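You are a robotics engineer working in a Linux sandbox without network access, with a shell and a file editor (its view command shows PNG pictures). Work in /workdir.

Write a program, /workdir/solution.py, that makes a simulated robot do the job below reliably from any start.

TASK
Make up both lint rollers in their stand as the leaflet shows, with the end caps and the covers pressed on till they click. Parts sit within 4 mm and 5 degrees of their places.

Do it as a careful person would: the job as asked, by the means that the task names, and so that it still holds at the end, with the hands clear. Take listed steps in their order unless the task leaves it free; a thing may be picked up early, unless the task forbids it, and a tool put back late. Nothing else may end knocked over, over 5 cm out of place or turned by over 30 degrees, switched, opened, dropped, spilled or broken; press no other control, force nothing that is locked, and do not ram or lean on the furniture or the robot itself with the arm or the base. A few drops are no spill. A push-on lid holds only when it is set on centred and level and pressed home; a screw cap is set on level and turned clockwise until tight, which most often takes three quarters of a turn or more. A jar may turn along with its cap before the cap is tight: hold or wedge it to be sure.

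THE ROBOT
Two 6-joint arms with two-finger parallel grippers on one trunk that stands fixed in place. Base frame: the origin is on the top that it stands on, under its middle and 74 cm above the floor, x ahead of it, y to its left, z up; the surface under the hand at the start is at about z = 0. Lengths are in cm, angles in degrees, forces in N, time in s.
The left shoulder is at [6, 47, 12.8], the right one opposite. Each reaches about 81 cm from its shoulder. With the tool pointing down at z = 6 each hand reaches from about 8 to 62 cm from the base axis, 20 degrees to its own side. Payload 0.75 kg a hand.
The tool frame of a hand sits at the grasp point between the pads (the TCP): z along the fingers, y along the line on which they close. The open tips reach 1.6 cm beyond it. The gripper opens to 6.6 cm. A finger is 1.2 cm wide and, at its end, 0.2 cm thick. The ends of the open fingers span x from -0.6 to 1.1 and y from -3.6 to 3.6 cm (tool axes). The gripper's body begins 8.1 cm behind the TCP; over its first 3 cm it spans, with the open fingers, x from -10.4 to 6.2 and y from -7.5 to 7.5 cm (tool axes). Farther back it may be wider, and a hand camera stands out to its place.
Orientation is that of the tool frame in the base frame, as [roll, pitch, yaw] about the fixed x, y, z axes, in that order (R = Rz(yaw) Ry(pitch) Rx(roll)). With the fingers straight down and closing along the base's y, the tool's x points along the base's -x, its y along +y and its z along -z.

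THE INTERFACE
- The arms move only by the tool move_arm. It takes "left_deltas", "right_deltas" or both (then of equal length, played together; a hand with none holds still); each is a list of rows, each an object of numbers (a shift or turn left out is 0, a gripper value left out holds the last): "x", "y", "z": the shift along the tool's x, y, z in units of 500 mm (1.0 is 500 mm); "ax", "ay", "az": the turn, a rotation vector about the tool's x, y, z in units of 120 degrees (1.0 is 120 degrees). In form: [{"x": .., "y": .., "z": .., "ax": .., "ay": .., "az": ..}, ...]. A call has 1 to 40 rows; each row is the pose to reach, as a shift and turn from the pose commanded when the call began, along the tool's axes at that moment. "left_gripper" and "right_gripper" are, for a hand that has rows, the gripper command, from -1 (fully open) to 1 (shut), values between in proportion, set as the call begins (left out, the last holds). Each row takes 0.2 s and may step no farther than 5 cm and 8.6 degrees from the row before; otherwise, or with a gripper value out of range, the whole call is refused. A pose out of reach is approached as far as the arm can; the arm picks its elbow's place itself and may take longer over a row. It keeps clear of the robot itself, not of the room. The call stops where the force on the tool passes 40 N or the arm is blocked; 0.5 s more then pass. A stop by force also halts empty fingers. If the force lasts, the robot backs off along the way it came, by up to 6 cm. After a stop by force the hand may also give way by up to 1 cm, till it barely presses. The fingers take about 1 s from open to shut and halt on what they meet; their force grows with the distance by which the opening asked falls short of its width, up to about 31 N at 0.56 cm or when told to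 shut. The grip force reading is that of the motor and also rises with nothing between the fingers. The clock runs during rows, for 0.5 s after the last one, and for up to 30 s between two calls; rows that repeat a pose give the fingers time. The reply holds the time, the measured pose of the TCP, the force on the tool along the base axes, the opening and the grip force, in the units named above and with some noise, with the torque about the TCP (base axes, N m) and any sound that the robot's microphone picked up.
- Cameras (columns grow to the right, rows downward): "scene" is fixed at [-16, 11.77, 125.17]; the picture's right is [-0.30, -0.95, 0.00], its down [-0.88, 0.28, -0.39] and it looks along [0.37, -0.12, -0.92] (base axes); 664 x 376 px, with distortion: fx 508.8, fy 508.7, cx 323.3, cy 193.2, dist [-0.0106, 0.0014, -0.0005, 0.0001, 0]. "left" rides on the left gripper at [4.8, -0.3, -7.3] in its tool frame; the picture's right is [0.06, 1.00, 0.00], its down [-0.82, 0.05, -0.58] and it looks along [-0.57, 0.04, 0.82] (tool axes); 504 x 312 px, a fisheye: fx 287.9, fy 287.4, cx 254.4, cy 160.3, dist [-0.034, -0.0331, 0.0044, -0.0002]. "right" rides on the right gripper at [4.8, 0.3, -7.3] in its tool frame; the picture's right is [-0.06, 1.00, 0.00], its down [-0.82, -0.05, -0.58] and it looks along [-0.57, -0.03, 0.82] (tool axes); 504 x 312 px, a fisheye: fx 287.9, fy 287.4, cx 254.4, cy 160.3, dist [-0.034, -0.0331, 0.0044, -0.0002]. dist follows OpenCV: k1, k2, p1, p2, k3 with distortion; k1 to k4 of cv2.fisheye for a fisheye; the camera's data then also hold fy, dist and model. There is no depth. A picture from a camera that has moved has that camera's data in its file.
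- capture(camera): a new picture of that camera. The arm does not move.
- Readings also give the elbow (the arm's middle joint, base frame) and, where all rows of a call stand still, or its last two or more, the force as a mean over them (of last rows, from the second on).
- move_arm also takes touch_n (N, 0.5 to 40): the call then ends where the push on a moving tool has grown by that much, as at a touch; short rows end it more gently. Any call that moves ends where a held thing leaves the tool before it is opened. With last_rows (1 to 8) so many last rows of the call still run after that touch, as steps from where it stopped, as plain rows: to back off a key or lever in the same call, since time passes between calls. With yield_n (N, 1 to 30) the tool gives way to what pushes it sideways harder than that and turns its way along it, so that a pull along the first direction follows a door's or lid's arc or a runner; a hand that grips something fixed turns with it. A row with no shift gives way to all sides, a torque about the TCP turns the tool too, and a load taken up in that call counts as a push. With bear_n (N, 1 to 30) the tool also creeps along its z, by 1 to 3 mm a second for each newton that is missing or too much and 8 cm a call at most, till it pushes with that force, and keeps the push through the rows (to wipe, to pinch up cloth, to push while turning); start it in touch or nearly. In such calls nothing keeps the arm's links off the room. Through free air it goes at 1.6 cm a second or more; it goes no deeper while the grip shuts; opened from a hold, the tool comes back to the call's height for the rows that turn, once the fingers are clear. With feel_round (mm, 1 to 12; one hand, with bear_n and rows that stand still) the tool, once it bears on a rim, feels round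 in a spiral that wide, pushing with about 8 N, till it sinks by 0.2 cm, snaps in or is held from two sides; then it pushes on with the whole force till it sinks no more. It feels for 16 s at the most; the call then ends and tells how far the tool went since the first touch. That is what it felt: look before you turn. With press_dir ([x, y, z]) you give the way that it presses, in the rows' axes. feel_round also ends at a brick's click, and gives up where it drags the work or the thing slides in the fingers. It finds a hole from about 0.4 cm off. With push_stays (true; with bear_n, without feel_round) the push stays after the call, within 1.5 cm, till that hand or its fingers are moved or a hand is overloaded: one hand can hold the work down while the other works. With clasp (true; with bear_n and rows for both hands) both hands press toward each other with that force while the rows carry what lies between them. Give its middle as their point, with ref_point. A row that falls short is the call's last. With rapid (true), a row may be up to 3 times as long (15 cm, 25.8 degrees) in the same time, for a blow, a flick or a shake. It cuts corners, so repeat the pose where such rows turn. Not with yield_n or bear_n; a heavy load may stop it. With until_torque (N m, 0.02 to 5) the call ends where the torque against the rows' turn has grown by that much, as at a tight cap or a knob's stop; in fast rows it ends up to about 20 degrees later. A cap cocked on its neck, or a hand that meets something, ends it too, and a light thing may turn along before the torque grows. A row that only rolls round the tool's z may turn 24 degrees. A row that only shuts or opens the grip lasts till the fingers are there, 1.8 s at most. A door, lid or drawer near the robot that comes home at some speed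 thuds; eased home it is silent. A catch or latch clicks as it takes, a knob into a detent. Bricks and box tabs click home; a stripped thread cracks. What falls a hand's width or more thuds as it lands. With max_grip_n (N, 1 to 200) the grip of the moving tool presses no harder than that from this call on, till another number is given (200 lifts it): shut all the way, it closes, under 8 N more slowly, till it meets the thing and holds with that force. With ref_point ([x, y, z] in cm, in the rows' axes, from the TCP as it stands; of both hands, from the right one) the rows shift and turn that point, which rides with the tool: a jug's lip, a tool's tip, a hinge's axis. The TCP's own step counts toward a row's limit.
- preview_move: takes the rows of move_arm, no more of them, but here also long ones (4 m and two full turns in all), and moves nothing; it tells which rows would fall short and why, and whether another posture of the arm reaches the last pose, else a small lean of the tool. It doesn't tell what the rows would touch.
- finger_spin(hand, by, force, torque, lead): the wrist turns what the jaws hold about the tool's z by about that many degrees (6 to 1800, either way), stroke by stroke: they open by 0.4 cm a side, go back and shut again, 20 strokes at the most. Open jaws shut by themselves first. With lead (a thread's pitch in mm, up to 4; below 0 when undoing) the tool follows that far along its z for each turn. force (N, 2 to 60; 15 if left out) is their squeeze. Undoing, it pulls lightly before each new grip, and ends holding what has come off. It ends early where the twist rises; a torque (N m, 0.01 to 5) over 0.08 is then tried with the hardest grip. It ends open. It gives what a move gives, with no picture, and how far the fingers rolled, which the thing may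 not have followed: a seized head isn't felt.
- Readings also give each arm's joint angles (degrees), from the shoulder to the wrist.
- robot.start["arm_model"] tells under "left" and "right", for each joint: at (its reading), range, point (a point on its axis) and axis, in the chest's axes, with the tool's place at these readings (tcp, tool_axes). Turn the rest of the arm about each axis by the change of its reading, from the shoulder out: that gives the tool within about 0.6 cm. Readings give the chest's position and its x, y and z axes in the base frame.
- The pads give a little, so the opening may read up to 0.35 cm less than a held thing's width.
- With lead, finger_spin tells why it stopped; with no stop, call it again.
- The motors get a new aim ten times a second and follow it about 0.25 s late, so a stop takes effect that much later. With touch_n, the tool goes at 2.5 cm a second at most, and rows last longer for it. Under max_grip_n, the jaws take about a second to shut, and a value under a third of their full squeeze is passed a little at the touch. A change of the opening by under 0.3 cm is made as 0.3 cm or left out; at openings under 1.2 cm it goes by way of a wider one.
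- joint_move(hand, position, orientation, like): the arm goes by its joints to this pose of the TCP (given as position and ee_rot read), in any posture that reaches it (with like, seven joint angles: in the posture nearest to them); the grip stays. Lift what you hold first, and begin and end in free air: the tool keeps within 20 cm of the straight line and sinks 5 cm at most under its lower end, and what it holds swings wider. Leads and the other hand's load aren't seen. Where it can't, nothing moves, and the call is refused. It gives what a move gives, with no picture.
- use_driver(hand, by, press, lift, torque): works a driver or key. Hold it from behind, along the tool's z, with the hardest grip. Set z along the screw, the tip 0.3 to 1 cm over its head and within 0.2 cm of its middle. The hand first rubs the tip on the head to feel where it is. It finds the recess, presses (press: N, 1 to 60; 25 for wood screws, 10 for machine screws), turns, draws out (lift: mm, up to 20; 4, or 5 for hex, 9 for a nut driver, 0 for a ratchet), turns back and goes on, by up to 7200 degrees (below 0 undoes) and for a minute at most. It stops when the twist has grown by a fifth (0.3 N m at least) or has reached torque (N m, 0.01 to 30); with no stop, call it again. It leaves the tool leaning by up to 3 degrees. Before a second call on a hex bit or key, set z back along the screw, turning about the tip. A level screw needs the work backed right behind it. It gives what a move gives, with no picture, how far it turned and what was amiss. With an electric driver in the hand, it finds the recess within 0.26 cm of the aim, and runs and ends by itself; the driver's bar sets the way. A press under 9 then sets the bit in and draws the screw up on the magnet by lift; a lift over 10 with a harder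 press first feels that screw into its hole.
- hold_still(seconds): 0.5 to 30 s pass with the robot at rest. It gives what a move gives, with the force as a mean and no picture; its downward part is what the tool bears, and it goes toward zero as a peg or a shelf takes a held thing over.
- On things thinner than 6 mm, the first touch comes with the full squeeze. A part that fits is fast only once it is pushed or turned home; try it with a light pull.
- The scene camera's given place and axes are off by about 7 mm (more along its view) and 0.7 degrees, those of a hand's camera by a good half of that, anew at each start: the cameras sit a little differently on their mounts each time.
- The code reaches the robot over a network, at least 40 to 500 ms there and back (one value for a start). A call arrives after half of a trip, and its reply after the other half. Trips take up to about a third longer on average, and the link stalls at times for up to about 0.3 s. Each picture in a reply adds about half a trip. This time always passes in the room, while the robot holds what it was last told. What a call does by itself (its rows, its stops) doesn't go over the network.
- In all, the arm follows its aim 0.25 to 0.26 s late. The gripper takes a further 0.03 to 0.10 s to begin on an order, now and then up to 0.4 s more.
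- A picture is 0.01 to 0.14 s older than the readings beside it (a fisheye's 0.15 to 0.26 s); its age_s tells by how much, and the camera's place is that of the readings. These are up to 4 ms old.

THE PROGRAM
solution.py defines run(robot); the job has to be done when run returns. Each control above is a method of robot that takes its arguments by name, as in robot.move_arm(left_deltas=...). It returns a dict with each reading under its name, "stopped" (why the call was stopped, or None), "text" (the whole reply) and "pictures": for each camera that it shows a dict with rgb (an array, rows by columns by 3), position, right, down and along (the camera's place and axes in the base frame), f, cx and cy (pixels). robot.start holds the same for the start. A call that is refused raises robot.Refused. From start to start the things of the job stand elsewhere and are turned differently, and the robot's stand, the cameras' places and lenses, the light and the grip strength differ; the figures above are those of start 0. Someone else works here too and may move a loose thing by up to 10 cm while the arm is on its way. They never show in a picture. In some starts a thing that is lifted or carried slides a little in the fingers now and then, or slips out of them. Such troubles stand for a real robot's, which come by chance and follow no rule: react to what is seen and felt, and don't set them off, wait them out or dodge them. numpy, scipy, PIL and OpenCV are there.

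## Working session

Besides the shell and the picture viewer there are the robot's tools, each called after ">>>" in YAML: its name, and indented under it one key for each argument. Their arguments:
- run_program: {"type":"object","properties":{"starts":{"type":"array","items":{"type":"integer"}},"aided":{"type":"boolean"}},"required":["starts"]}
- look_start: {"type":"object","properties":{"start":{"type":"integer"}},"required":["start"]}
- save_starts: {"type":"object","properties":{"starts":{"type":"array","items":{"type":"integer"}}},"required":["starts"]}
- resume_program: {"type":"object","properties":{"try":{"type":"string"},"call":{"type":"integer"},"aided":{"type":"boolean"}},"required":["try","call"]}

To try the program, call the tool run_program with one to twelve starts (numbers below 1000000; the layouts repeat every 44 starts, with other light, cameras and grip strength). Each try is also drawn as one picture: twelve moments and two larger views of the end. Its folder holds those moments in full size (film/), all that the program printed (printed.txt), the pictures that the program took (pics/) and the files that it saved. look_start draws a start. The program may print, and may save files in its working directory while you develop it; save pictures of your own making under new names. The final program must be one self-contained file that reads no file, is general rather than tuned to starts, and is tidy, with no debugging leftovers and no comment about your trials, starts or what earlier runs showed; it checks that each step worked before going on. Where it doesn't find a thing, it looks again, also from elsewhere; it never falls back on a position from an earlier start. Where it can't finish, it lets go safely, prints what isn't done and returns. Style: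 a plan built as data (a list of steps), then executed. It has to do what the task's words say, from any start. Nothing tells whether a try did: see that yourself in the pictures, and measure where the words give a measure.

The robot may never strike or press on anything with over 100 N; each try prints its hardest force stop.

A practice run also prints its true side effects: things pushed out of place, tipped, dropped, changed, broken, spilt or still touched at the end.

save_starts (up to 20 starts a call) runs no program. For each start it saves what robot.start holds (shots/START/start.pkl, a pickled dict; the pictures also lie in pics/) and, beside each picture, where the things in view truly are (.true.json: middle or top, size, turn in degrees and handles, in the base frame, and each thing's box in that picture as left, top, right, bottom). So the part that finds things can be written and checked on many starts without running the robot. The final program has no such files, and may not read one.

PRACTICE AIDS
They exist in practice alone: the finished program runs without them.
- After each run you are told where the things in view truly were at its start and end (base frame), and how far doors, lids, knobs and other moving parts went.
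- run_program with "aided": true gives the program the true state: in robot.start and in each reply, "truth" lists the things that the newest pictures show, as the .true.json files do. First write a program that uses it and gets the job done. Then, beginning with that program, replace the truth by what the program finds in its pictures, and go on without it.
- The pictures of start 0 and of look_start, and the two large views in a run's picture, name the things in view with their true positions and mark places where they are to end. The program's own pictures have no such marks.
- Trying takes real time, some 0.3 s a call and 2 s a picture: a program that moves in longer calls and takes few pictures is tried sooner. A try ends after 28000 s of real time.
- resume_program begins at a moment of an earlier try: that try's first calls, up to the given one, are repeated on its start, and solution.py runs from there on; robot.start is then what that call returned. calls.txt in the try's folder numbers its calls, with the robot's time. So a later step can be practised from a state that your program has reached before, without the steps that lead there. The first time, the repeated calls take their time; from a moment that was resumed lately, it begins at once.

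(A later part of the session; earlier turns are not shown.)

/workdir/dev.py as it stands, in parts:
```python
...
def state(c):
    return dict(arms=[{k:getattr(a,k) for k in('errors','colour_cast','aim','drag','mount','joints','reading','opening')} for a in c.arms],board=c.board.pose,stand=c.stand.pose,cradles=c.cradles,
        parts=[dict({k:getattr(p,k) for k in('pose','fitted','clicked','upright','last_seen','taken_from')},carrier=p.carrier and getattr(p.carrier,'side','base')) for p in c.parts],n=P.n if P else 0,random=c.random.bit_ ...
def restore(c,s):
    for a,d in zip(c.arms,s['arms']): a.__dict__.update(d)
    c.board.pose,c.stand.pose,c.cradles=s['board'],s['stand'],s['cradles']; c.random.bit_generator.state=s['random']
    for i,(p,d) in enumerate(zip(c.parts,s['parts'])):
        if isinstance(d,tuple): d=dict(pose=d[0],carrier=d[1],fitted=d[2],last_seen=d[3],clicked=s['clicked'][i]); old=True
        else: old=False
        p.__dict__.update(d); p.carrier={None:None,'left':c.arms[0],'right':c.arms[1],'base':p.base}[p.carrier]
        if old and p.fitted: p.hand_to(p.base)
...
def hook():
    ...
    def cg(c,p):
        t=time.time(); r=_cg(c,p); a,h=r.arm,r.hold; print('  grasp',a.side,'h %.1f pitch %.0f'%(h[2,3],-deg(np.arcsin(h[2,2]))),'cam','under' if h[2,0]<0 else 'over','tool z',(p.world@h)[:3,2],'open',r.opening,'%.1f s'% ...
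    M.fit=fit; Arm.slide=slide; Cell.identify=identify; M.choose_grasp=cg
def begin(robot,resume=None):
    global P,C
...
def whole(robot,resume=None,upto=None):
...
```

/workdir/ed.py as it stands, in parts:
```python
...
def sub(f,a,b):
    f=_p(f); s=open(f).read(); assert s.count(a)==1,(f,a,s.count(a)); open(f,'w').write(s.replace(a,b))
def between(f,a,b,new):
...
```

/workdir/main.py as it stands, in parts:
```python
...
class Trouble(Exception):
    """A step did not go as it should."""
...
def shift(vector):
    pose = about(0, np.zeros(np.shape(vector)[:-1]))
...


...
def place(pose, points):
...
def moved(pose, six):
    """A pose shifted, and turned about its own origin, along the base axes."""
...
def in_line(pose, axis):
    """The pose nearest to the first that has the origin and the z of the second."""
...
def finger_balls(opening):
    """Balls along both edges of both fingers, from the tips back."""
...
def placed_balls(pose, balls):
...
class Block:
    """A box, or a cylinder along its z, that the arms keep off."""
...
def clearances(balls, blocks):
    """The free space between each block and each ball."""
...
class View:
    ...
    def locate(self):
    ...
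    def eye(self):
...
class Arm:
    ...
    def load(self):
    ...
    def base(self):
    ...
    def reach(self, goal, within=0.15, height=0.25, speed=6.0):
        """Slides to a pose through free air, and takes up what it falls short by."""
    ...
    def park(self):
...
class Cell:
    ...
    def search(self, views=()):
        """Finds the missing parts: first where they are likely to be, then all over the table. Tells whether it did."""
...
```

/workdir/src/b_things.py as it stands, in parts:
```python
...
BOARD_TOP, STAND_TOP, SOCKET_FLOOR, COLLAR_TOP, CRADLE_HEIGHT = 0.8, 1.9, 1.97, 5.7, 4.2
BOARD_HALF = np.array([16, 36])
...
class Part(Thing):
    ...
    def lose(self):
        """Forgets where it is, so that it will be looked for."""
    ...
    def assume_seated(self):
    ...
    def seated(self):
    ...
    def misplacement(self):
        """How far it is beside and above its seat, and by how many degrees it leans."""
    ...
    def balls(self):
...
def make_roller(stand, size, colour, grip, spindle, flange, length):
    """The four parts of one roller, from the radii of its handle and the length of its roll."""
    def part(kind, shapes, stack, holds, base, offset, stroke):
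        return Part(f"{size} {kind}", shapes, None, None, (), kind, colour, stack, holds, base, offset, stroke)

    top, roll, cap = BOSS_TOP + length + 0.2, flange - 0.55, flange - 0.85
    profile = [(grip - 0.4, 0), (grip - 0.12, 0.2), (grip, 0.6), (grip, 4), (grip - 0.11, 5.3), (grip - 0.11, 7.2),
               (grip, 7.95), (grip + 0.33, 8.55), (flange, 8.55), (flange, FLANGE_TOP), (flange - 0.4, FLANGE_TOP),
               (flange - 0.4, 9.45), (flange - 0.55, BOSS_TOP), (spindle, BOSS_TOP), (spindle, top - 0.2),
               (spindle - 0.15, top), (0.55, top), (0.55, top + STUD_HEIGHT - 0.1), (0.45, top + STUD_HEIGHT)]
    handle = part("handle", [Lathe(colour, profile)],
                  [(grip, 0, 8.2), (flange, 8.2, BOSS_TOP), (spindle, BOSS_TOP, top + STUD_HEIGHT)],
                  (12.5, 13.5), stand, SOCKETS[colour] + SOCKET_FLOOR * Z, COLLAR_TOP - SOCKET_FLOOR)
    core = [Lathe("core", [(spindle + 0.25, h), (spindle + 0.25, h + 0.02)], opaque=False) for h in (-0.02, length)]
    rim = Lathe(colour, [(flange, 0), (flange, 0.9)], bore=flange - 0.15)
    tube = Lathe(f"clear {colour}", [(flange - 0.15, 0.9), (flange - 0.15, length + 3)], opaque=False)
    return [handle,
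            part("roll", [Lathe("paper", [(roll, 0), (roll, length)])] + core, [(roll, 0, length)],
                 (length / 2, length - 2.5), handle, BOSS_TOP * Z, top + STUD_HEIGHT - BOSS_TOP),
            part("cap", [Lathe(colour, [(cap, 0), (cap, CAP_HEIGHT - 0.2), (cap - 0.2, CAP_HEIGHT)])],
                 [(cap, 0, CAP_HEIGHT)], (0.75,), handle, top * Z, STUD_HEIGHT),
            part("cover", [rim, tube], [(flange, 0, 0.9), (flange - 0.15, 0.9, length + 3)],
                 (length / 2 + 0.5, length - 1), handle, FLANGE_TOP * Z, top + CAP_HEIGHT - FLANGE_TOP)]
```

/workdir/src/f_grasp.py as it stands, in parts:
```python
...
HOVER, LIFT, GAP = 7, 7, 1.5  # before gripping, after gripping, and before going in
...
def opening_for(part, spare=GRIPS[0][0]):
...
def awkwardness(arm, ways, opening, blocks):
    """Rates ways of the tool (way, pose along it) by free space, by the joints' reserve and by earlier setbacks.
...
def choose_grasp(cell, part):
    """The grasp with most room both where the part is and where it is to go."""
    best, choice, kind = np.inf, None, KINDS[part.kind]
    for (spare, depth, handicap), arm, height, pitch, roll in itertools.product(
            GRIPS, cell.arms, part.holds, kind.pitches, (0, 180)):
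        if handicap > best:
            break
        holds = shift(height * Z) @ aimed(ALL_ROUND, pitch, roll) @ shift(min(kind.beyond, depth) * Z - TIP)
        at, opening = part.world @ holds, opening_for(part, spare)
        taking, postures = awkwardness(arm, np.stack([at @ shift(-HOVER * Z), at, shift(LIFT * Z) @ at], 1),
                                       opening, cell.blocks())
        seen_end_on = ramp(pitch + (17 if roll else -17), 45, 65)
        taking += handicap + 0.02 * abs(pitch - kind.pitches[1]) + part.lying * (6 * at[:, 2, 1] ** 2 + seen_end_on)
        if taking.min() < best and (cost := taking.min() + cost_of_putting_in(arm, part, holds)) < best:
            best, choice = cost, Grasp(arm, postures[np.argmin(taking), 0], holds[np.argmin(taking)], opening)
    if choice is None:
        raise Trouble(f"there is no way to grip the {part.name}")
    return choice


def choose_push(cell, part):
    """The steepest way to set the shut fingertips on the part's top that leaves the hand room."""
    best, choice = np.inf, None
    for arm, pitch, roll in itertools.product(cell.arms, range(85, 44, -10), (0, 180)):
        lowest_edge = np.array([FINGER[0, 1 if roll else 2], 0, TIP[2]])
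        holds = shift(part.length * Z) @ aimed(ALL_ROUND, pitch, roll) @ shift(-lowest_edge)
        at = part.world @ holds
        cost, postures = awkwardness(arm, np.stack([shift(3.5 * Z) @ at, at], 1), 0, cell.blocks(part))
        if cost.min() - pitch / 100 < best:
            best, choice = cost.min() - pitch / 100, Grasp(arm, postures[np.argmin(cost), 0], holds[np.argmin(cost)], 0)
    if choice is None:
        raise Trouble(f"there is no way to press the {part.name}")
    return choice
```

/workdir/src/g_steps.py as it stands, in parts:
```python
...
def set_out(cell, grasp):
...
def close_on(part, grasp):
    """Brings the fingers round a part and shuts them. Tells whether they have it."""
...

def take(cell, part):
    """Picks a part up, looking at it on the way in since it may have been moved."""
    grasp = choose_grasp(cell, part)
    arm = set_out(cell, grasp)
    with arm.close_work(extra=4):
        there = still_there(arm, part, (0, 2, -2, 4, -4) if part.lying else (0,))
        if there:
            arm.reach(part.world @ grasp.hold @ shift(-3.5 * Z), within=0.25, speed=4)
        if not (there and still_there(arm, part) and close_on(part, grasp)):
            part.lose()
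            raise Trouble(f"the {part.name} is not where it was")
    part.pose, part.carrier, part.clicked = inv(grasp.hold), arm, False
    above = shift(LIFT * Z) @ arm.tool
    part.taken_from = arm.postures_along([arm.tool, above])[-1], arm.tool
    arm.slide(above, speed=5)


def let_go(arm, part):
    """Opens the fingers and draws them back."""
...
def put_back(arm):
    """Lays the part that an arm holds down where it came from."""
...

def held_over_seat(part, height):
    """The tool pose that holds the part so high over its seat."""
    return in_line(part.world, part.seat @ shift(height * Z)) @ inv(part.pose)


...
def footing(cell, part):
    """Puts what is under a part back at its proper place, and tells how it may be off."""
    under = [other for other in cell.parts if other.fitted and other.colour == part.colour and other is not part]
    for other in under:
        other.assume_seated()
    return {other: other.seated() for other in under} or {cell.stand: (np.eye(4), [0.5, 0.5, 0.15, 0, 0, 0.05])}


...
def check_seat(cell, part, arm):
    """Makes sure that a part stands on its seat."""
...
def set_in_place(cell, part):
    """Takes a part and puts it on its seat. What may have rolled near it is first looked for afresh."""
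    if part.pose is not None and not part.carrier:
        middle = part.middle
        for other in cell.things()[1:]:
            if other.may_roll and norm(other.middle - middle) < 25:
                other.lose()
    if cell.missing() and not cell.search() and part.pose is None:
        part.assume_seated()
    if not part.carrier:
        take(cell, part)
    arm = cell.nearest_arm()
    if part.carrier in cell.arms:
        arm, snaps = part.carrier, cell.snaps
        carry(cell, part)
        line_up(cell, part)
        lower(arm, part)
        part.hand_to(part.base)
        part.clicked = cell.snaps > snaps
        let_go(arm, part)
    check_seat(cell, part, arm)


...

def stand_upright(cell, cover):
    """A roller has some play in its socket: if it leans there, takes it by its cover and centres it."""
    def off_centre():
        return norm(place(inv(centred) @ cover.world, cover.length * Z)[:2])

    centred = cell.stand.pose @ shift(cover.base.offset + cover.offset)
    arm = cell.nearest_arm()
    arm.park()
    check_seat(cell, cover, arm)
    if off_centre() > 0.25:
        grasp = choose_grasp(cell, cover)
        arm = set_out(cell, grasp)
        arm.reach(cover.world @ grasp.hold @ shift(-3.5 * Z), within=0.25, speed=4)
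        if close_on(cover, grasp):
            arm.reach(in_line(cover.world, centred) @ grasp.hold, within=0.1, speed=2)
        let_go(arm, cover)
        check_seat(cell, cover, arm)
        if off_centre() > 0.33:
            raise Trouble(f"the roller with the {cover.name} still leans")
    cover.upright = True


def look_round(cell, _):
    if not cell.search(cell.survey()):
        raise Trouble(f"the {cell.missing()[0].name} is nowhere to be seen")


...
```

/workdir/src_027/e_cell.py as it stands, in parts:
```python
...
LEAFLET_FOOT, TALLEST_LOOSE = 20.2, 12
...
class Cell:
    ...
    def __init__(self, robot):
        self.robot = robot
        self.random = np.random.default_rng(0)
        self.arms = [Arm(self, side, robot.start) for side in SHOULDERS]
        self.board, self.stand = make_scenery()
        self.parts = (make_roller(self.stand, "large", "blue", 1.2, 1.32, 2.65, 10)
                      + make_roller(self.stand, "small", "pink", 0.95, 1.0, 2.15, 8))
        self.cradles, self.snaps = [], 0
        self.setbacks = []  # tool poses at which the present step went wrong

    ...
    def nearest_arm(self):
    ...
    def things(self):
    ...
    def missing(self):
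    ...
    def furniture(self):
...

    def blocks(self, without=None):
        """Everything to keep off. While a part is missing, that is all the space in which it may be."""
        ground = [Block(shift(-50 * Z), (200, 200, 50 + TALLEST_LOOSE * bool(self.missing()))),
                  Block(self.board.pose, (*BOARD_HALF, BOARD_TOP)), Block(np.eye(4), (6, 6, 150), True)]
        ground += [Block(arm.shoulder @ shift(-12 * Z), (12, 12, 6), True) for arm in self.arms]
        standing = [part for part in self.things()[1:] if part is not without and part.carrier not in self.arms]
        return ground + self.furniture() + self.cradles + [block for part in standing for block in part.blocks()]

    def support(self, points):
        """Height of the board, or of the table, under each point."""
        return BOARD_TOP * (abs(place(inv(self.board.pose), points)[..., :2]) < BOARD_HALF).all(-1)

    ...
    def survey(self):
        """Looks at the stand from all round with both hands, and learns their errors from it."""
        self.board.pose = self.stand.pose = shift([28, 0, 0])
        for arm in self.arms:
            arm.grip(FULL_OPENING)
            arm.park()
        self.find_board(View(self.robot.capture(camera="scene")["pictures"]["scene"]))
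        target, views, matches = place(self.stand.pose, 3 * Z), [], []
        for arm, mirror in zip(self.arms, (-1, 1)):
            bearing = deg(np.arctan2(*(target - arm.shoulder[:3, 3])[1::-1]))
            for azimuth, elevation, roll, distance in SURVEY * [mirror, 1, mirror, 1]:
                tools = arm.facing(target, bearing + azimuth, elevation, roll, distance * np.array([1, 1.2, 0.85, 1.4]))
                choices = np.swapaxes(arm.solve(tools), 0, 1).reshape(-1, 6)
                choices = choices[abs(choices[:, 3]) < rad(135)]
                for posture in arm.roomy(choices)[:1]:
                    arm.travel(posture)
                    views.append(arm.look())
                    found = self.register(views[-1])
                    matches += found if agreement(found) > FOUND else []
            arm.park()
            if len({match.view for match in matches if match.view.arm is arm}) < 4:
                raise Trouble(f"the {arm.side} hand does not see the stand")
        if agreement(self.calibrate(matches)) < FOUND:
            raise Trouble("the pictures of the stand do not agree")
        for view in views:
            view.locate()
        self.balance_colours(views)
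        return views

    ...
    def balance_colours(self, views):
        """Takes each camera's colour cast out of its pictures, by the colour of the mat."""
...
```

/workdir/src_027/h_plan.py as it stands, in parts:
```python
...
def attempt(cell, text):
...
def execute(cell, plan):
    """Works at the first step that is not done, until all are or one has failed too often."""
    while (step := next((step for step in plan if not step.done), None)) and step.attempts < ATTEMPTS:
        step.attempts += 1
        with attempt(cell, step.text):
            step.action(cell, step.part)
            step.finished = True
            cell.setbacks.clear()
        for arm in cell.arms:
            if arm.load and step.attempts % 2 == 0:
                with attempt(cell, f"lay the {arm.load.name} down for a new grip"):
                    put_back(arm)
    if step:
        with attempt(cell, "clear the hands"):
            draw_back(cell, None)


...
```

```bash
cd /workdir && awk '/DROP small handle/{f=1} /begin set the large handle/{f=0} f' runs/033_start151/log.txt | grep -v -E "mis $" | cut -c1-170 | sed -n '1,24p;72,100p'; echo; awk '/DROP large roll/{f=1} f' runs/033_start139/log.txt | grep -E "^     large roll|Could|==|grasp|fit large roll" | cut -c1-150 | awk '!/fit large roll/||(n++%5==0)' | head -50
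```

```text
  DROP small handle share 0.31 at [33.77 14.72 11.88] tilt 77
  #151 move_arm TEXT ['heard: thud']
Could not set the small handle in its place: the small handle has left the fingers.
== #153 t=228 begin set the small handle in its place
  #165 identify 3 views 1 s
     small handle [34.71 16.14  3.57] axis [0.97 0.12 0.22] true [34.5, 15.7, 3.7] tilt 77 (#165) err [-0.01 -0.03 -0.13]
  grasp left h 13.7 pitch -0 cam under tool z [ 0.23 -0.14 -0.96] open 4.0 0.4 s
  #170 slide reach [ 0.96 -0.56 -3.22] left [-0.03  0.04 -0.24] 0.3 deg F [ 0.9 -1.1  5.5] w 4.0
  #173 slide creep [ 0.17 -0.09 -0.88] left [-0.04 -0.06 -0.07] 0.2 deg F [ 0.3 -1.4  4.4] w 4.0
  #174 slide creep [ 0.16 -0.14 -0.88] left [-0.04  0.02  0.06] 0.2 deg F [ 0.9 -0.7  4.4] w 4.0
  #175 slide creep [ 0.18 -0.12 -0.87] left [ 0.05 -0.2   0.13] 0.8 deg F [-3.9  5.6  0.2] w 4.0
  #176 slide creep [ 0.23 -0.24 -0.79] left [-0.01  0.14 -0.2 ] 0.6 deg F [ 2.  -1.2  4.7] w 4.0
  #177 slide creep [ 0.02  0.02 -0.17] left [ 0.    0.03 -0.07] 0.3 deg F [ 0.3 -0.9  3.2] w 4.0
  #180 slide close_work [ 0.    0.   10.63] left [-0.07  0.22  0.33] 0.4 deg F [ 0.5  0.3 -6.5] w 4.0
Could not set the small handle in its place: the small handle is not where it was.
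== #180 t=267 begin set the small handle in its place
  #196 identify 3 views 1 s
     small handle [34.69 16.12  3.58] axis [0.97 0.12 0.22] true [34.5, 15.7, 3.7] tilt 77 (#196) err [-0.02 -0.05 -0.12]
  grasp left h 13.3 pitch 15 cam over tool z [-0.03 -0.08 -1.  ] open 4.0 0.4 s
  #204 slide reach [-0.13 -0.32 -3.26] left [-0.07  0.02 -0.34] 0.4 deg F [1.8 0.  3.8] w 4.0
  #205 slide reach [-0.07  0.02 -0.34] left [ 0.03 -0.03  0.01] 0.2 deg F [ 2.4 -1.2  4.1] w 4.0
  #208 slide creep [-0.05 -0.12 -0.89] left [ 0.04  0.07 -0.15] 0.4 deg F [ 1.7 -1.3  4.2] w 4.0
  #209 slide creep [-0.01 -0.04 -0.9 ] left [0.06 0.01 0.08] 0.5 deg F [ 1.2 -1.   4. ] w 4.0
  #210 slide creep [ 0.01 -0.06 -0.9 ] left [-0.08 -0.03 -0.05] 0.2 deg F [ 1.6 -1.   4.5] w 4.0
Could not set the small handle in its place: the small handle is not where it was.
== #328 t=483 begin set the small handle in its place
  #338 identify 3 views 1 s
     small handle [34.69 16.17  3.61] axis [0.97 0.12 0.22] true [34.5, 15.7, 3.7] tilt 77 (#338) err [-0.03 -0.   -0.09]
  grasp left h 12.7 pitch -0 cam under tool z [ 0.23 -0.05 -0.97] open 4.0 0.3 s
  #343 slide reach [ 0.88 -0.29 -3.27] left [ 0.04  0.06 -0.24] 0.1 deg F [ 0.9 -2.   4.1] w 4.0
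  #346 slide creep [ 0.2   0.01 -0.88] left [0.05 0.01 0.  ] 0.1 deg F [ 1.  -0.7  4.2] w 4.0
  #347 slide creep [ 0.23 -0.02 -0.87] left [0.02 0.06 0.01] 0.3 deg F [-0.4 -0.3  3.5] w 4.0
  #348 slide creep [ 0.23 -0.   -0.87] left [ 0.03 -0.02  0.19] 0.2 deg F [-3.   1.7  1.8] w 4.0
  #349 slide creep [ 0.24 -0.04 -0.8 ] left [-0.04 -0.06 -0.14] 0.1 deg F [-0.5 -1.2  4.4] w 4.0
  #350 slide creep [ 0.01 -0.04 -0.13] left [-0.03  0.04  0.02] 0.2 deg F [ 0.9 -2.8  4. ] w 4.0
  #353 slide close_work [ 0.    0.   10.71] left [-0.01 -0.02  0.25] 0.6 deg F [ 0.1 -0.4 -6.6] w 3.97
Could not set the small handle in its place: the small handle is not where it was.
== #353 t=520 begin set the small handle in its place
  #369 identify 3 views 1 s
     small handle [34.7  16.13  3.57] axis [0.97 0.12 0.22] true [34.5, 15.7, 3.7] tilt 77 (#369) err [-0.02 -0.04 -0.13]
  grasp left h 12.7 pitch 30 cam under tool z [-0.28 -0.1  -0.95] open 4.0 0.3 s
  #376 slide reach [-1.01 -0.4  -2.95] left [-0.03  0.01 -0.31] 0.4 deg F [ 2.2 -1.5  3.7] w 3.97
  #377 slide reach [-0.03  0.01 -0.31] left [ 0.01  0.1  -0.  ] 0.1 deg F [-3.1  3.4  0.9] w 3.97
  #380 slide creep [-0.23 -0.06 -0.87] left [-0.04 -0.08 -0.12] 0.2 deg F [ 2.5 -0.9  3.7] w 3.97
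  #381 slide creep [-0.25 -0.12 -0.86] left [ 0.01 -0.07 -0.07] 0.1 deg F [ 2.3 -0.6  2.8] w 3.97
  #382 slide creep [-0.24 -0.14 -0.86] left [-0.04  0.05 -0.04] 0.0 deg F [ 2.2 -0.9  3.8] w 3.97
  #383 slide creep [-0.27 -0.08 -0.86] left [ 0.08  0.03 -0.07] 0.1 deg F [ 2.5 -0.9  3.8] w 3.97
  #384 slide creep [ 0.    0.01 -0.16] left [0.03 0.02 0.06] 0.1 deg F [ 1.9 -1.1  4.2] w 3.97
  #387 slide close_work [ 0.    0.   10.42] left [-0.02  0.06  0.42] 0.4 deg F [ 0.5  0.6 -5.9] w 4.0
Could not set the small handle in its place: the small handle is not where it was.
== #387 t=569 begin set the small handle in its place
  #397 identify 3 views 1 s
     small handle [34.71 16.15  3.58] axis [0.97 0.12 0.22] true [34.5, 15.7, 3.7] tilt 77 (#397) err [-0.01 -0.02 -0.12]

Could not set the large roll in its place: the large roll has left the fingers.
== #341 t=498 begin set the large roll in its place
     large roll MISSING
     large roll MISSING
     large roll MISSING
     large roll MISSING
     large roll MISSING
     large roll MISSING
     large roll MISSING
     large roll MISSING
     large roll MISSING
     large roll MISSING
     large roll MISSING
     large roll MISSING
     large roll MISSING
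     large roll MISSING
     large roll MISSING
     large roll MISSING
  #580 fit large roll 0.22 moved 0.21 cm 9.7 deg true [-37.6, 24.3, -71.9] tilt 90 (#580) err [ 67.62 -15.32  88.41] mis [ 0.64  0.07 10.76]
Could not set the large roll in its place: the large roll is not on its seat.
== #600 t=899 begin set the large roll in its place
     large roll MISSING
     large roll MISSING
     large roll MISSING
     large roll MISSING
     large roll MISSING
     large roll MISSING
     large roll MISSING
     large roll MISSING
     large roll MISSING
     large roll MISSING
     large roll MISSING
     large roll MISSING
     large roll MISSING
     large roll MISSING
     large roll MISSING
     large roll MISSING
  #865 fit large roll 0.18 moved 1.29 cm 2.9 deg true [-37.6, 24.3, -71.9] tilt 90 (#865) err [ 68.96 -15.54  88.22] mis [ 1.36 -0.19  2.9 ]
Could not set the large roll in its place: the large roll is not on its seat.
== #865 t=1307 begin set the large roll in its place
     large roll [46.54 -0.53 -0.08] axis [ 0.    1.   -0.01] true [-37.6, 24.3, -71.9] tilt 90 (#878) err [ 83.54 -25.2   71.86]
Could not set the large roll in its place: there is no way to grip the large roll.
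== #878 t=1325 begin set the large roll in its place
     large roll MISSING
     large roll MISSING
     large roll MISSING
     large roll MISSING
     large roll MISSING
     large roll MISSING
     large roll MISSING
```

```bash
cd /workdir && python3 - <<'E'
import glob,re,numpy as np,pickle
def vec(s): return np.array([float(x) for x in s.split()])
R=[];S=[]
for d in sorted(glob.glob('runs/02[13]*')+glob.glob('runs/03[23]*')):
    L=open(d+'/log.txt').read().splitlines()
    for i,l in enumerate(L):
        if ' covered True' in l:
            H=[x for x in L[i-6:i] if 'handle' in x and ' mis ' in x]
            if len(H)<2: continue
            m=[vec(x.split('mis [')[1][:-1])[2] for x in H]; t=int(re.search(r'tilt (\d+)',l).group(1)); o=vec(re.search(r'top off \[(.*?)\]',l).group(1))
            R.append((t,*m,np.hypot(*o)))
            if t or max(m)>.7: print(d[5:],l.split()[0],t,m,o)
    C=sorted(glob.glob(d+'/ck*.pkl')); a,b=[pickle.load(open(f,'rb'))['stand'] for f in (C[1],C[-1])]; g=np.linalg.inv(a)@b; S.append([*g[:3,3],np.degrees(g[1,0])])
R=np.array(R); z=R[R[:,0]==0]; print(len(z),np.percentile(z[:,1:],[50,90,99,100],axis=0).round(2)); S=np.array(S); print(np.percentile(abs(S),[50,90,100],axis=0).round(2))
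E
grep "fit stand" runs/033_start134/log.txt
```

```text
021_start44 #637 0 [np.float64(0.16), np.float64(1.1)] [ 0.02 -0.06]
021_start54 #784 0 [np.float64(1.55), np.float64(1.64)] [0.04 0.42]
021_start55 #657 0 [np.float64(0.43), np.float64(0.98)] [-0.05  0.09]
021_start57 #794 1 [np.float64(0.49), np.float64(0.47)] [-0.02 -0.07]
021_start57 #840 0 [np.float64(1.02), np.float64(1.1)] [ 0.11 -0.1 ]
021_start66 #732 0 [np.float64(0.92), np.float64(0.8)] [0.02 0.2 ]
023_start72 #782 0 [np.float64(1.59), np.float64(1.58)] [0.39 0.12]
032_start117 #770 0 [np.float64(0.25), np.float64(0.78)] [-0.1   0.14]
032_start117 #896 0 [np.float64(0.16), np.float64(0.83)] [ 0.04 -0.01]
032_start120 #899 0 [np.float64(0.71), np.float64(0.97)] [0.06 0.13]
032_start122 #698 0 [np.float64(0.42), np.float64(1.23)] [-0.09  0.15]
032_start124 #953 0 [np.float64(0.13), np.float64(2.71)] [0.01 0.01]
033_start134 #1220 2 [np.float64(1.56), np.float64(1.52)] [-0.06 -0.04]
033_start142 #1221 0 [np.float64(1.69), np.float64(1.95)] [0.   0.32]
033_start151 #1336 0 [np.float64(0.77), np.float64(2.14)] [-0.06  0.14]
250 [[0.19 0.19 0.08]
 [0.38 0.42 0.17]
 [1.29 1.8  0.46]
 [1.69 2.71 0.53]]
[[0.03 0.03 0.05 0.08]
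 [0.11 0.08 0.09 0.17]
 [0.41 0.15 0.17 1.57]]
  #181 fit stand 0.80 moved 0.09 cm 0.0 deg
  #200 fit stand 0.80 moved 0.06 cm 0.1 deg
  #265 fit stand 0.73 moved 0.10 cm 0.0 deg
  #287 fit stand 0.55 moved 0.50 cm 1.5 deg
```

```bash
cd /workdir && grep -B8 "out of reach)" runs/033_start134/log.txt | cut -c1-260; for s in 142 145 147; do echo "## $s"; grep -m1 -B16 "did not go on" runs/033_start$s/log.txt | cut -c1-170; done; grep -h -E "fit (large|small) handle.* tilt [1-9] .*mis \[ ?0\.[0-9]+ +-?0\." runs/01[79]*/log.txt runs/02[136]*/log.txt runs/032*/log.txt | wc -l;  grep -E "fit (large|small) handle.* tilt [2-9] .*mis \[ ?0\.[0-9]+ +-?0\." runs/01[79]*/log.txt runs/02[136]*/log.txt runs/032*/log.txt | cut -c1-170 | head
```

```text
  #1085 fit small cap 0.51 moved 0.54 cm 0.3 deg true [25.1, -5.8, 20.5] tilt 0 (#1085) err [ 0.42  0.2  -0.19] mis [ 0.03 -0.09  0.  ]
  #1085 fit small handle 0.66 moved 0.46 cm 0.3 deg true [25.1, -5.8, 11.3] tilt 0 (#1085) err [ 0.38  0.16 -0.2 ] mis [ 0.38 -0.17  0.32]
  #1085 fit small roll 0.45 moved 0.49 cm 0.3 deg true [25.1, -5.7, 15.6] tilt 0 (#1085) err [ 0.39  0.1  -0.22] mis [ 0.02 -0.02  0.  ]
  #1085 fit small cap 0.53 moved 0.52 cm 0.3 deg true [25.1, -5.8, 20.5] tilt 0 (#1085) err [ 0.4   0.18 -0.2 ] mis [ 0.03 -0.1   0.  ]
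  #1085 covered True tint 1.00 of 16 top off [0.42 0.24] true [25.1, -5.8, 16.5] tilt 0 (#1085) err [ 0.4   0.18 -0.23]
== #1085 t=1498 begin press the small cover on till it clicks
  #1089 refused joint_move it found no way there; nothing moved right [ 93.2  -62.82   0.   103.6  -85.71  49.58 -21.28] from [array([ -1.5, -15.9,  88.9,  -4.3, 106.9,  -5.1]), array([ 98.2,  -3.1, 134.7, -95.7,  59. , -52.3])]
  #1089 move_arm TEXT ["right hand out of reach, approached as far as the arm can: row 37 (row 37: the arm can't take that pose from this posture; short by 0.7 cm and 1.0 degrees)"]
Could not press the small cover on till it clicks: a move of the right arm ended early (out of reach).
## 142
  #381 inhand large roll shift [-0.    0.09 -0.2 ] turn [0.7  2.4  1.21]
  #381 fit large roll 0.49 moved 0.06 cm 0.4 deg true [29.9, 8.7, 30.5] tilt 3 (#381) err [-0.08  0.01 -0.  ] mis [ 0.25 14.07  2.05]
  #381 fit large handle 0.58 moved 0.21 cm 0.5 deg true [30.1, 8.8, 12.3] tilt 0 (#381) err [-0.15 -0.05 -0.17] mis [ 0.12 -0.14  0.49]
  #382 slide reach [ 0.11  0.   -1.85] left [ 0.03  0.09 -0.31] 0.3 deg F [-1.4  2.5  2.8] w 3.97
  #383 slide reach [ 0.03  0.09 -0.31] left [-0.03  0.09 -0.04] 0.2 deg F [-1. -3.  2.] w 3.97
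  #384 slide creep [-0.01  0.06 -0.4 ] left [-0.07 -0.09 -0.12] 0.2 deg F [-0.5  2.5  4.4] w 3.97
  #385 slide creep [-0.05 -0.03 -0.4 ] left [-0.08  0.    0.22] 0.4 deg F [ 2.2 12.7  4.2] w 3.97
  #386 slide creep [-0.06 -0.01 -0.4 ] left [ 0.05 -0.12  0.55] 0.5 deg F [ 4.2 17.1  3.6] w 3.97
  #387 slide creep [ 0.01 -0.07 -0.4 ] left [ 0.02 -0.11  0.05] 0.2 deg F [ 4.1 17.8  4. ] w 3.97
  #388 slide creep [ 0.01 -0.09 -0.4 ] left [ 0.06  0.08 -0.07] 0.1 deg F [ 4.  17.9  3.6] w 3.97
  #389 slide creep [ 0.04  0.01 -0.4 ] left [ 0.05 -0.02 -0.17] 0.2 deg F [ 3.4 10.5  2.1] w 3.97
  #390 slide creep [ 0.05 -0.01 -0.4 ] left [-0.02 -0.02 -0.14] 0.3 deg F [1.1 7.2 0.8] w 3.97
  #391 slide creep [ 0.01 -0.01 -0.4 ] left [-0.03  0.07 -0.13] 0.0 deg F [0.2 6.8 3.6] w 3.97
  #392 slide creep [-0.01  0.04 -0.4 ] left [-0.08  0.07  0.09] 0.1 deg F [-1.2 -4.2  0. ] w 3.97
  #393 slide creep [-0.05  0.06 -0.4 ] left [ 0.01  0.08 -0.34] 0.3 deg F [0.4 0.8 3.1] w 3.97
  #394 slide close_work [0.   0.   4.42] left [ 0.1  -0.04  0.6 ] 0.2 deg F [ -2.6 -13.5  -7.4] w 3.97
Could not set the large roll in its place: the large roll did not go on.
## 145
  #515 slide creep [ 0.01 -0.03 -0.4 ] left [ 0.01  0.03 -0.07] 0.2 deg F [-0.4  1.1  3. ] w 3.05
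  #516 slide creep [ 0.01  0.   -0.4 ] left [ 0.05 -0.08  0.16] 0.3 deg F [1.1 0.6 3.7] w 3.05
  #517 slide creep [ 0.03 -0.05 -0.4 ] left [ 0.04  0.05 -0.03] 0.1 deg F [0.8 0.6 3.1] w 3.05
  #518 slide creep [ 0.04  0.01 -0.4 ] left [ 0.04 -0.03 -0.04] 0.2 deg F [0.7 1.4 3.4] w 3.05
  #519 slide creep [ 0.04 -0.01 -0.4 ] left [0.04 0.02 0.01] 0.1 deg F [1.1 1.1 3. ] w 3.05
  #520 slide creep [ 0.04  0.01 -0.4 ] left [-0.04 -0.01 -0.01] 0.2 deg F [0.3 0.9 3.7] w 3.05
  #521 slide creep [-0.  -0.  -0.4] left [-0.04 -0.03  0.06] 0.1 deg F [0.5 0.1 3.5] w 3.05
  #522 slide creep [-0.03 -0.02 -0.4 ] left [-0.01  0.06 -0.05] 0.2 deg F [0.2 2.2 3.6] w 3.05
  #523 slide creep [-0.02  0.03 -0.33] left [-0.06 -0.1  -0.03] 0.4 deg F [-0.3  2.1  3.3] w 3.05
  #524 slide creep [-0.04 -0.05 -1.  ] left [ 0.02  0.01 -0.02] 0.3 deg F [0.7 1.6 5. ] w 3.05
  #525 slide creep [-0.   -0.02 -1.  ] left [-0.05  0.14  0.02] 0.6 deg F [0.8 1.4 4.4] w 3.05
  #526 slide creep [-0.03  0.08 -1.  ] left [ 0.   -0.05 -0.03] 0.3 deg F [-0.1  1.6  3.2] w 3.05
  #527 slide creep [-0.01 -0.   -1.  ] left [-0.   -0.07  0.06] 0.1 deg F [1.  1.4 3.2] w 3.05
  #528 slide creep [-0.   -0.04 -1.  ] left [ 0.11  0.   -0.56] 0.9 deg F [0.4 1.7 6. ] w 3.05
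  #529 slide creep [ 0.06 -0.02 -1.  ] left [-0.04 -0.09 -0.92] 1.3 deg F [ 0.3  0.1 11.1] w 3.08
  #530 slide close_work [0.   0.   9.65] left [-0.02 -0.12  1.68] 1.9 deg F [-0.7  1.4 -5.6] w 3.05
Could not set the small roll in its place: the small roll did not go on.
## 147
  #186 slide reach [-0.15 -0.15 -1.69] left [-0.17 -0.08 -0.08] 0.2 deg F [0.2 0.8 3. ] w 1.84
  #187 slide creep [-0.1  -0.05 -0.4 ] left [0.05 0.01 0.02] 0.2 deg F [ 1.5 -0.9  2.4] w 1.84
  #188 slide creep [-0.01 -0.02 -0.4 ] left [0.08 0.02 0.11] 0.2 deg F [0.8 0.7 2.5] w 1.84
  #189 slide creep [ 0.05  0.   -0.4 ] left [-0.    0.08 -0.07] 0.2 deg F [-0.1 -1.5  2.9] w 1.84
  #190 slide creep [ 0.02  0.05 -0.4 ] left [ 0.09 -0.06 -0.01] 0.3 deg F [ 1.1 -1.8  3. ] w 1.84
  #191 slide creep [ 0.06 -0.02 -0.4 ] left [ 0.06 -0.02  0.06] 0.2 deg F [-4.   3.9  2.7] w 1.84
  #192 slide creep [ 0.06 -0.02 -0.4 ] left [-0.09 -0.01  0.2 ] 0.3 deg F [-6.7  5.8  1.3] w 1.84
  #193 slide creep [-0.03 -0.02 -0.4 ] left [-0.01 -0.   -0.19] 0.2 deg F [ 1.8 -2.1  2.9] w 1.84
  #194 slide creep [-0.02 -0.01 -0.4 ] left [-0.08  0.01  0.04] 0.2 deg F [-2.9  2.8  2.7] w 1.84
  #195 slide creep [-0.05  0.   -0.4 ] left [-0.03  0.03 -0.08] 0.2 deg F [ 1.3 -0.5  3.4] w 1.84
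  #196 slide creep [-0.04  0.02 -0.4 ] left [-0.   -0.02  0.2 ] 0.3 deg F [-1.5  2.4  1.9] w 1.84
  #197 slide creep [-0.02 -0.   -0.4 ] left [ 0.01 -0.01 -0.29] 0.4 deg F [ 1.1 -0.8  2.3] w 1.84
  #198 slide creep [ 0.   -0.01 -0.4 ] left [-0.05  0.04 -0.38] 0.4 deg F [0.4 1.1 6.2] w 1.84
  #199 slide creep [-0.03  0.02 -0.58] left [-0.05  0.05 -0.56] 0.7 deg F [ 3.2 -1.7  9.5] w 1.84
  #200 slide creep [-0.04  0.04 -0.56] left [-0.03  0.04 -0.55] 0.9 deg F [-1.4  2.7 13.1] w 1.84
  #201 slide close_work [0.   0.   4.91] left [0.07 0.13 2.22] 2.3 deg F [-0.3 -1.  -5.7] w 1.84
Could not set the small handle in its place: the small handle did not go on.
9
runs/017_start0/log.txt:  #450 fit large handle 0.63 moved 0.32 cm 0.8 deg true [30.4, 4.0, 12.3] tilt 2 (#450) err [-0.05 -0.03 -0.12] mis [ 0.17 -0.09  0.76]
runs/017_start0/log.txt:  #474 fit large handle 0.36 moved 0.20 cm 0.1 deg true [30.3, 3.9, 12.3] tilt 2 (#474) err [-0.23  0.01 -0.19] mis [ 0.13 -0.16  0.14]
runs/017_start15/log.txt:  #468 fit small handle 0.63 moved 0.52 cm 0.3 deg true [25.3, -5.6, 11.3] tilt 2 (#468) err [ 0.11  0.13 -0.25] mis [ 0.5  -0.22  0.3 ]
runs/017_start15/log.txt:  #495 fit small handle 0.71 moved 0.29 cm 0.1 deg true [25.3, -5.6, 11.3] tilt 2 (#495) err [ 0.02 -0.05 -0.1 ] mis [ 0.29 -0.07  0.14]
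runs/023_start68/log.txt:  #444 fit large handle 0.48 moved 0.39 cm 2.4 deg true [30.1, 14.2, 12.3] tilt 2 (#444) err [-0.04 -0.01 -0.01] mis [0.05 0.03 2.4 ]
```

```bash
cd /workdir && python3 - <<'E'
from ed import *
# (a)
sub('e_cell.py','''        self.cradles, self.snaps = [], 0
''','''        self.stand_home, self.cradles, self.snaps = None, [], 0
''')
sub('e_cell.py','''        for view in views:
            view.locate()
        self.balance_colours(views)
''','''        self.stand_home = self.stand.pose
        for view in views:
            view.locate()
        self.balance_colours(views)
''')
sub('g_steps.py','''    for other in under:
        other.assume_seated()
    return {other: other.seated() for other in under} or {cell.stand: (np.eye(4), [0.5, 0.5, 0.15, 0, 0, 0.05])}''','''    cell.stand.pose = cell.stand_home
    for other in under:
        other.assume_seated()
    return {other: other.seated() for other in under} or {cell.stand: (np.eye(4), [0.2, 0.2, 0.15, 0, 0, 0.005])}''')
sub('dev.py',"board=c.board.pose,stand=c.stand.pose,","board=c.board.pose,stand=c.stand.pose,home=c.stand_home,")
sub('dev.py',"c.random.bit_generator.state=s['random']","c.random.bit_generator.state=s['random']; c.stand_home=s.get('home',s['stand'])")
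# (b)
between('g_steps.py','def stand_upright','def look_round','''def leans(cell, cover):
    """Whether the roller under a cover is seen to lean twice running."""
    for _ in range(2):
        arm = cell.nearest_arm()
        arm.park()
        check_seat(cell, cover, arm)
        if cover.base.misplacement()[2] < 1:
            return False
    return True


def stand_upright(cell, cover):
    """A roller has some play in its socket: if it leans there, takes it by its cover and rights it."""
    cover.upright = not leans(cell, cover)
    if not cover.upright:
        grasp = choose_grasp(cell, cover)
        if grasp is None:
            raise Trouble(f"there is no way to grip the {cover.name}")
        arm, foot = set_out(cell, grasp), cover.base.world @ shift(cover.base.stroke / 2 * Z)
        arm.reach(cover.world @ grasp.hold @ shift(-3.5 * Z), within=0.25, speed=4)
        if close_on(cover, grasp):
            arm.reach(in_line(foot, shift(foot[:3, 3])) @ inv(foot) @ cover.world @ grasp.hold, within=0.1, speed=2)
        let_go(arm, cover)


''')
# (c)
sub('b_things.py','(12.5, 13.5), stand','(12.5, 13.5, 11.3, 15.5), stand')
sub('f_grasp.py','''        if taking.min() < best and''','''        taking[clearances(placed_balls(at, finger_balls(part.width)), cell.blocks(part)).min((0, 2)) < 0] = np.inf
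        if taking.min() < best and''')
sub('f_grasp.py','''    if choice is None:
        raise Trouble(f"there is no way to grip the {part.name}")
    return choice


def choose_push''','''    return choice


def choose_spot(cell, part):
    """The place on the mat where a held part would have most room: the posture over it, and the tool pose there."""
    taken = part.taken_from[1]
    x, y, _ = middle = place(taken @ part.pose, part.length / 2 * Z)
    spots = place(cell.board.pose, list(itertools.product(range(-8, 9, 2), range(-26, 27, 2), [BOARD_TOP])))
    at = shift(spots - [x, y, cell.support(middle)]) @ taken
    cost, postures = awkwardness(part.carrier, np.stack([shift(LIFT * Z) @ at, at, at @ shift(-HOVER * Z)], 1),
                                 opening_for(part), cell.blocks())
    room = clearances(placed_balls(at @ part.pose, part.balls()), cell.clutter()).min((0, 2))
    cost += np.where(room > 2, 20 / room, np.inf)
    return (postures[np.argmin(cost), 0], at[np.argmin(cost)]) if np.isfinite(cost.min()) else part.taken_from


def choose_push''')
sub('f_grasp.py','''"""The grasp with most room both where the part is and where it is to go."""''','''"""The grasp with most room both where the part is and where it is to go, or None if there is none."""''')
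between('e_cell.py','    def blocks(self, without=None):','    def support','''    def clutter(self, without=None):
        standing = [part for part in self.things()[1:] if part is not without and part.carrier not in self.arms]
        return self.furniture() + self.cradles + [block for part in standing for block in part.blocks()]

    def blocks(self, without=None):
        """Everything to keep off. While a part is missing, that is all the space in which it may be."""
        ground = [Block(shift(-50 * Z), (200, 200, 50 + TALLEST_LOOSE * bool(self.missing()))),
                  Block(self.board.pose, (*BOARD_HALF, BOARD_TOP)), Block(np.eye(4), (6, 6, 150), True)]
        mounts = [Block(arm.shoulder @ shift(-12 * Z), (12, 12, 6), True) for arm in self.arms]
        return ground + mounts + self.clutter(without)

''')
sub('g_steps.py','''def take(cell, part):
    """Picks a part up, looking at it on the way in since it may have been moved."""
    grasp = choose_grasp(cell, part)
''','''def take(cell, part, grasp):
    """Picks a part up, looking at it on the way in since it may have been moved."""
''')
sub('g_steps.py','''def held_over_seat''','''def make_room(cell, part):
    """Lays aside the loose part nearest to one that is hemmed in."""
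    loose = [other for other in cell.things()[1:] if other is not part and not other.carrier]
    for other in sorted(loose, key=lambda other: norm(other.middle - part.middle) - other.length / 2):
        if grasp := choose_grasp(cell, other):
            take(cell, other, grasp)
            other.taken_from = choose_spot(cell, other)
            put_back(grasp.arm)
            return


def held_over_seat''')
sub('g_steps.py','''    if not part.carrier:
        take(cell, part)
''','''    if not part.carrier:
        grasp = choose_grasp(cell, part)
        if grasp is None:
            make_room(cell, part)
            part.lose()
            raise Trouble(f"there was no room to grip the {part.name}")
        take(cell, part, grasp)
''')
sub('h_plan.py','''            if arm.load and step.attempts % 2 == 0:
                with attempt(cell, f"lay the {arm.load.name} down for a new grip"):''','''            if arm.load and (arm.load is not step.part or step.attempts % 2 == 0):
                with attempt(cell, f"lay the {arm.load.name} down"):''')
sub('dev.py',"r=_cg(c,p); a,h=r.arm,r.hold;","r=_cg(c,p)\n        if r is None: print('  no grasp',p.name,'%.1f s'%(time.time()-t)); return r\n        a,h=r.arm,r.hold;")
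E
sh build.sh; grep -n "== " runs/033_start145/log.txt | sed -n '10,14p'; grep -n "== " runs/033_start151/log.txt | sed -n '2,4p'
cat > solution.py <<'E'
import sys; sys.path.insert(0,'/workdir')
import dev
def run(robot): dev.whole(robot,resume=('033_start151',153),upto=2)
E
```

```text
258:== #551 t=855 begin set the small roll in its place
302:== #624 t=962 begin set the large cap in its place
306:== #641 t=988 begin set the large cap in its place
310:== #652 t=1004 begin set the large cap in its place
314:== #661 t=1018 begin set the large cap in its place
11:== #118 t=160 begin set the small handle in its place
31:== #153 t=228 begin set the small handle in its place
50:== #180 t=267 begin set the small handle in its place
```

>>> resume_program:
  try: "033_start151"
  call: 153
  aided: true

```text
start 151: the program ran to its end; ended at 314 s after 63 calls; force stops 0; side effects: none; picture: runs/034_start151/film.png
truly, at the start (base frame, cm): large roller handle middle [32.3, 26.0, 4.2], turned -90.0 degrees; large sticky roll middle [29.8, -22.1, 5.8], turned -50.0 degrees; small roller handle middle [31.3, 15.9, 4.2], turned -90.0 degrees; small sticky roll middle [23.6, -33.9, 4.8], turned 179.0 degrees; large end cap middle [44.6, 12.3, 1.6], turned -78.0 degrees; large roller cover middle [42.2, 1.6, 3.4], turned -132.0 degrees; small end cap middle [38.9, -11.3, 1.6], turned -166.0 degrees; small roller cover middle [47.2, -29.6, 2.9], turned -141.0 degrees; lint roller stand middle [29.5, -1.0, 3.3], turned -90.0 degrees; lint roller board middle [32.5, -1.0, 2.2], turned -90.0 degrees; lint roller leaflet middle [62.0, -1.0, 13.3], turned -90.0 degrees
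truly, at the end (base frame, cm): large roller handle middle [32.3, 26.0, 4.2], turned -90.0 degrees; large sticky roll middle [29.8, -22.1, 5.8], turned -50.0 degrees; small roller handle middle [30.1, -5.8, 11.3], turned 39.0 degrees; small sticky roll middle [23.6, -33.9, 4.8], turned 179.0 degrees; large end cap middle [44.6, 12.3, 1.6], turned -78.0 degrees; large roller cover middle [42.4, 1.9, 3.4], turned 54.0 degrees; small end cap middle [38.9, -11.3, 1.6], turned -166.0 degrees; small roller cover middle [47.0, -29.9, 2.9], turned -125.0 degrees; lint roller stand middle [29.5, -1.0, 3.3], turned -90.0 degrees; lint roller board middle [32.5, -1.0, 2.2], turned -90.0 degrees; lint roller leaflet middle [62.0, -1.0, 13.3], turned -90.0 degrees
LEFT t=313 [] RETRIES []
```

```bash
cd /workdir && cat > solution.py <<'E'
import sys; sys.path.insert(0,'/workdir')
import dev
def run(robot): dev.whole(robot,resume=('033_start145',624))
E
```

```text
(no output)
```

>>> resume_program:
  try: "033_start145"
  call: 624
  aided: true

```text
start 145: the program ran to its end; ended at 2105 s after 740 calls; force stops 0; side effects: none; picture: runs/035_start145/film.png
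truly, at the start (base frame, cm): large roller handle middle [32.3, 35.9, 4.2], turned -90.0 degrees; large sticky roll middle [29.7, -18.1, 5.8], turned -168.0 degrees; small roller handle middle [31.3, 25.9, 4.2], turned -90.0 degrees; small sticky roll middle [17.7, -20.4, 4.8], turned 83.0 degrees; large end cap middle [39.5, 6.7, 1.6], turned -17.0 degrees; large roller cover middle [42.4, -4.3, 3.4], turned 72.0 degrees; small end cap middle [45.7, 21.4, 1.6], turned 57.0 degrees; small roller cover middle [40.4, -26.1, 2.9], turned -80.0 degrees
truly, at the end (base frame, cm): large roller handle middle [32.3, 12.9, 12.3], turned -108.0 degrees; large sticky roll middle [32.3, 12.8, 16.6], turned -155.0 degrees; small roller handle middle [30.8, 3.3, 11.3], turned 52.0 degrees; small sticky roll middle [10.4, 10.4, 1.6], turned 111.0 degrees; large end cap middle [44.6, 8.3, 1.6], turned -15.0 degrees; large roller cover middle [26.9, -17.6, 3.4], turned 155.0 degrees; small end cap middle [45.7, 21.4, 1.6], turned 57.0 degrees; small roller cover middle [40.0, -26.2, 2.9], turned -164.0 degrees
Could not set the large cap in its place: there was no room to grip the large cap.
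Could not set the large cap in its place: the large cap is not where it was.
Could not set the large cap in its place: the large cap cannot be seen well enough.
Could not set the large cap in its place: the large cap cannot be seen well enough.
Could not set the large cap in its place: the large cap cannot be seen well enough.
Could not set the large cap in its place: the large cap cannot be seen well enough.
Could not set the large cap in its place: the large cap cannot be seen well enough.
Could not set the large cap in its place: the large cap cannot be seen well enough.
Could not set the large cap in its place: the large cap cannot be seen well enough.
Could not set the large cap in its place: the large cap cannot be seen well enough.
LEFT t=2105 ['set the large cap in its place', 'press the large cap on till it clicks', 'set the small cap in its place', 'press the small cap on till it clicks', 'set the large cover in its place', 'press the large cover on till it clicks', 'set the small cov
```

```bash
cd /workdir && grep -E "==|grasp|^     |Could" runs/035_start145/log.txt | cut -c1-170 | head -40
```

```text
== #624 t=0 begin set the large cap in its place
     large cover [38.58 -2.42  3.33] axis [-0.42 -0.91 -0.  ] true [38.6, -2.5, 3.4] tilt 90 (#641) err [ 1.1  -0.87 -0.06]
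  no grasp large cap 0.6 s
  grasp right h 9.2 pitch 30 cam over tool z [ 0.14  0.49 -0.86] open 6.6 1.4 s
Could not set the large cap in its place: there was no room to grip the large cap.
== #673 t=1036 begin set the large cap in its place
     large cap [39.57  6.77  1.63] axis [-0.08  0.01  1.  ] true [39.5, 6.7, 1.6] tilt 0 (#704) err [ 1.3  -0.9   0.04]
     large cover [ 26.85 -17.44   3.34] axis [-0.41 -0.91 -0.02] true [26.9, -17.6, 3.4] tilt 90 (#704) err [ 0.89 -0.65 -0.05]
  grasp left h 1.9 pitch 65 cam over tool z [-0.29 -0.22 -0.93] open 5.6 0.6 s
Could not set the large cap in its place: the large cap is not where it was.
== #716 t=1101 begin set the large cap in its place
     large cap [44.48  8.47  1.65] axis [-0.02 -0.01  1.  ] true [44.4, 8.4, 1.6] tilt 0 (#729) err [ 1.33 -0.96  0.05]
  grasp left h 2.1 pitch 65 cam under tool z [ 0.01 -0.41 -0.91] open 5.6 0.6 s
Could not set the large cap in its place: the large cap cannot be seen well enough.
== #803 t=1239 begin set the large cap in its place
Could not set the large cap in its place: the large cap cannot be seen well enough.
== #877 t=1354 begin set the large cap in its place
     large cap [44.65  8.49  1.68] axis [-0.06 -0.03  1.  ] true [44.5, 8.4, 1.6] tilt 0 (#895) err [ 1.41 -0.94  0.08]
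  grasp left h 2.2 pitch 75 cam under tool z [-0.15 -0.12 -0.98] open 5.6 0.6 s
Could not set the large cap in its place: the large cap cannot be seen well enough.
== #963 t=1482 begin set the large cap in its place
Could not set the large cap in its place: the large cap cannot be seen well enough.
== #1037 t=1601 begin set the large cap in its place
     large cap [44.47  8.5   1.65] axis [-0.03 -0.06  1.  ] true [44.4, 8.4, 1.6] tilt 0 (#1053) err [ 1.32 -0.94  0.06]
  grasp left h 2.2 pitch 75 cam under tool z [-0.1  -0.17 -0.98] open 5.6 0.6 s
Could not set the large cap in its place: the large cap cannot be seen well enough.
== #1129 t=1750 begin set the large cap in its place
Could not set the large cap in its place: the large cap cannot be seen well enough.
== #1203 t=1865 begin set the large cap in its place
     large cap [44.54  8.48  1.67] axis [-0.01 -0.04  1.  ] true [44.4, 8.4, 1.6] tilt 0 (#1216) err [ 1.4  -0.95  0.07]
  grasp left h 2.0 pitch 55 cam under tool z [-0.04 -0.54 -0.84] open 5.6 0.8 s
Could not set the large cap in its place: the large cap cannot be seen well enough.
== #1282 t=1990 begin set the large cap in its place
Could not set the large cap in its place: the large cap cannot be seen well enough.
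== #1358 t=2105 end
```

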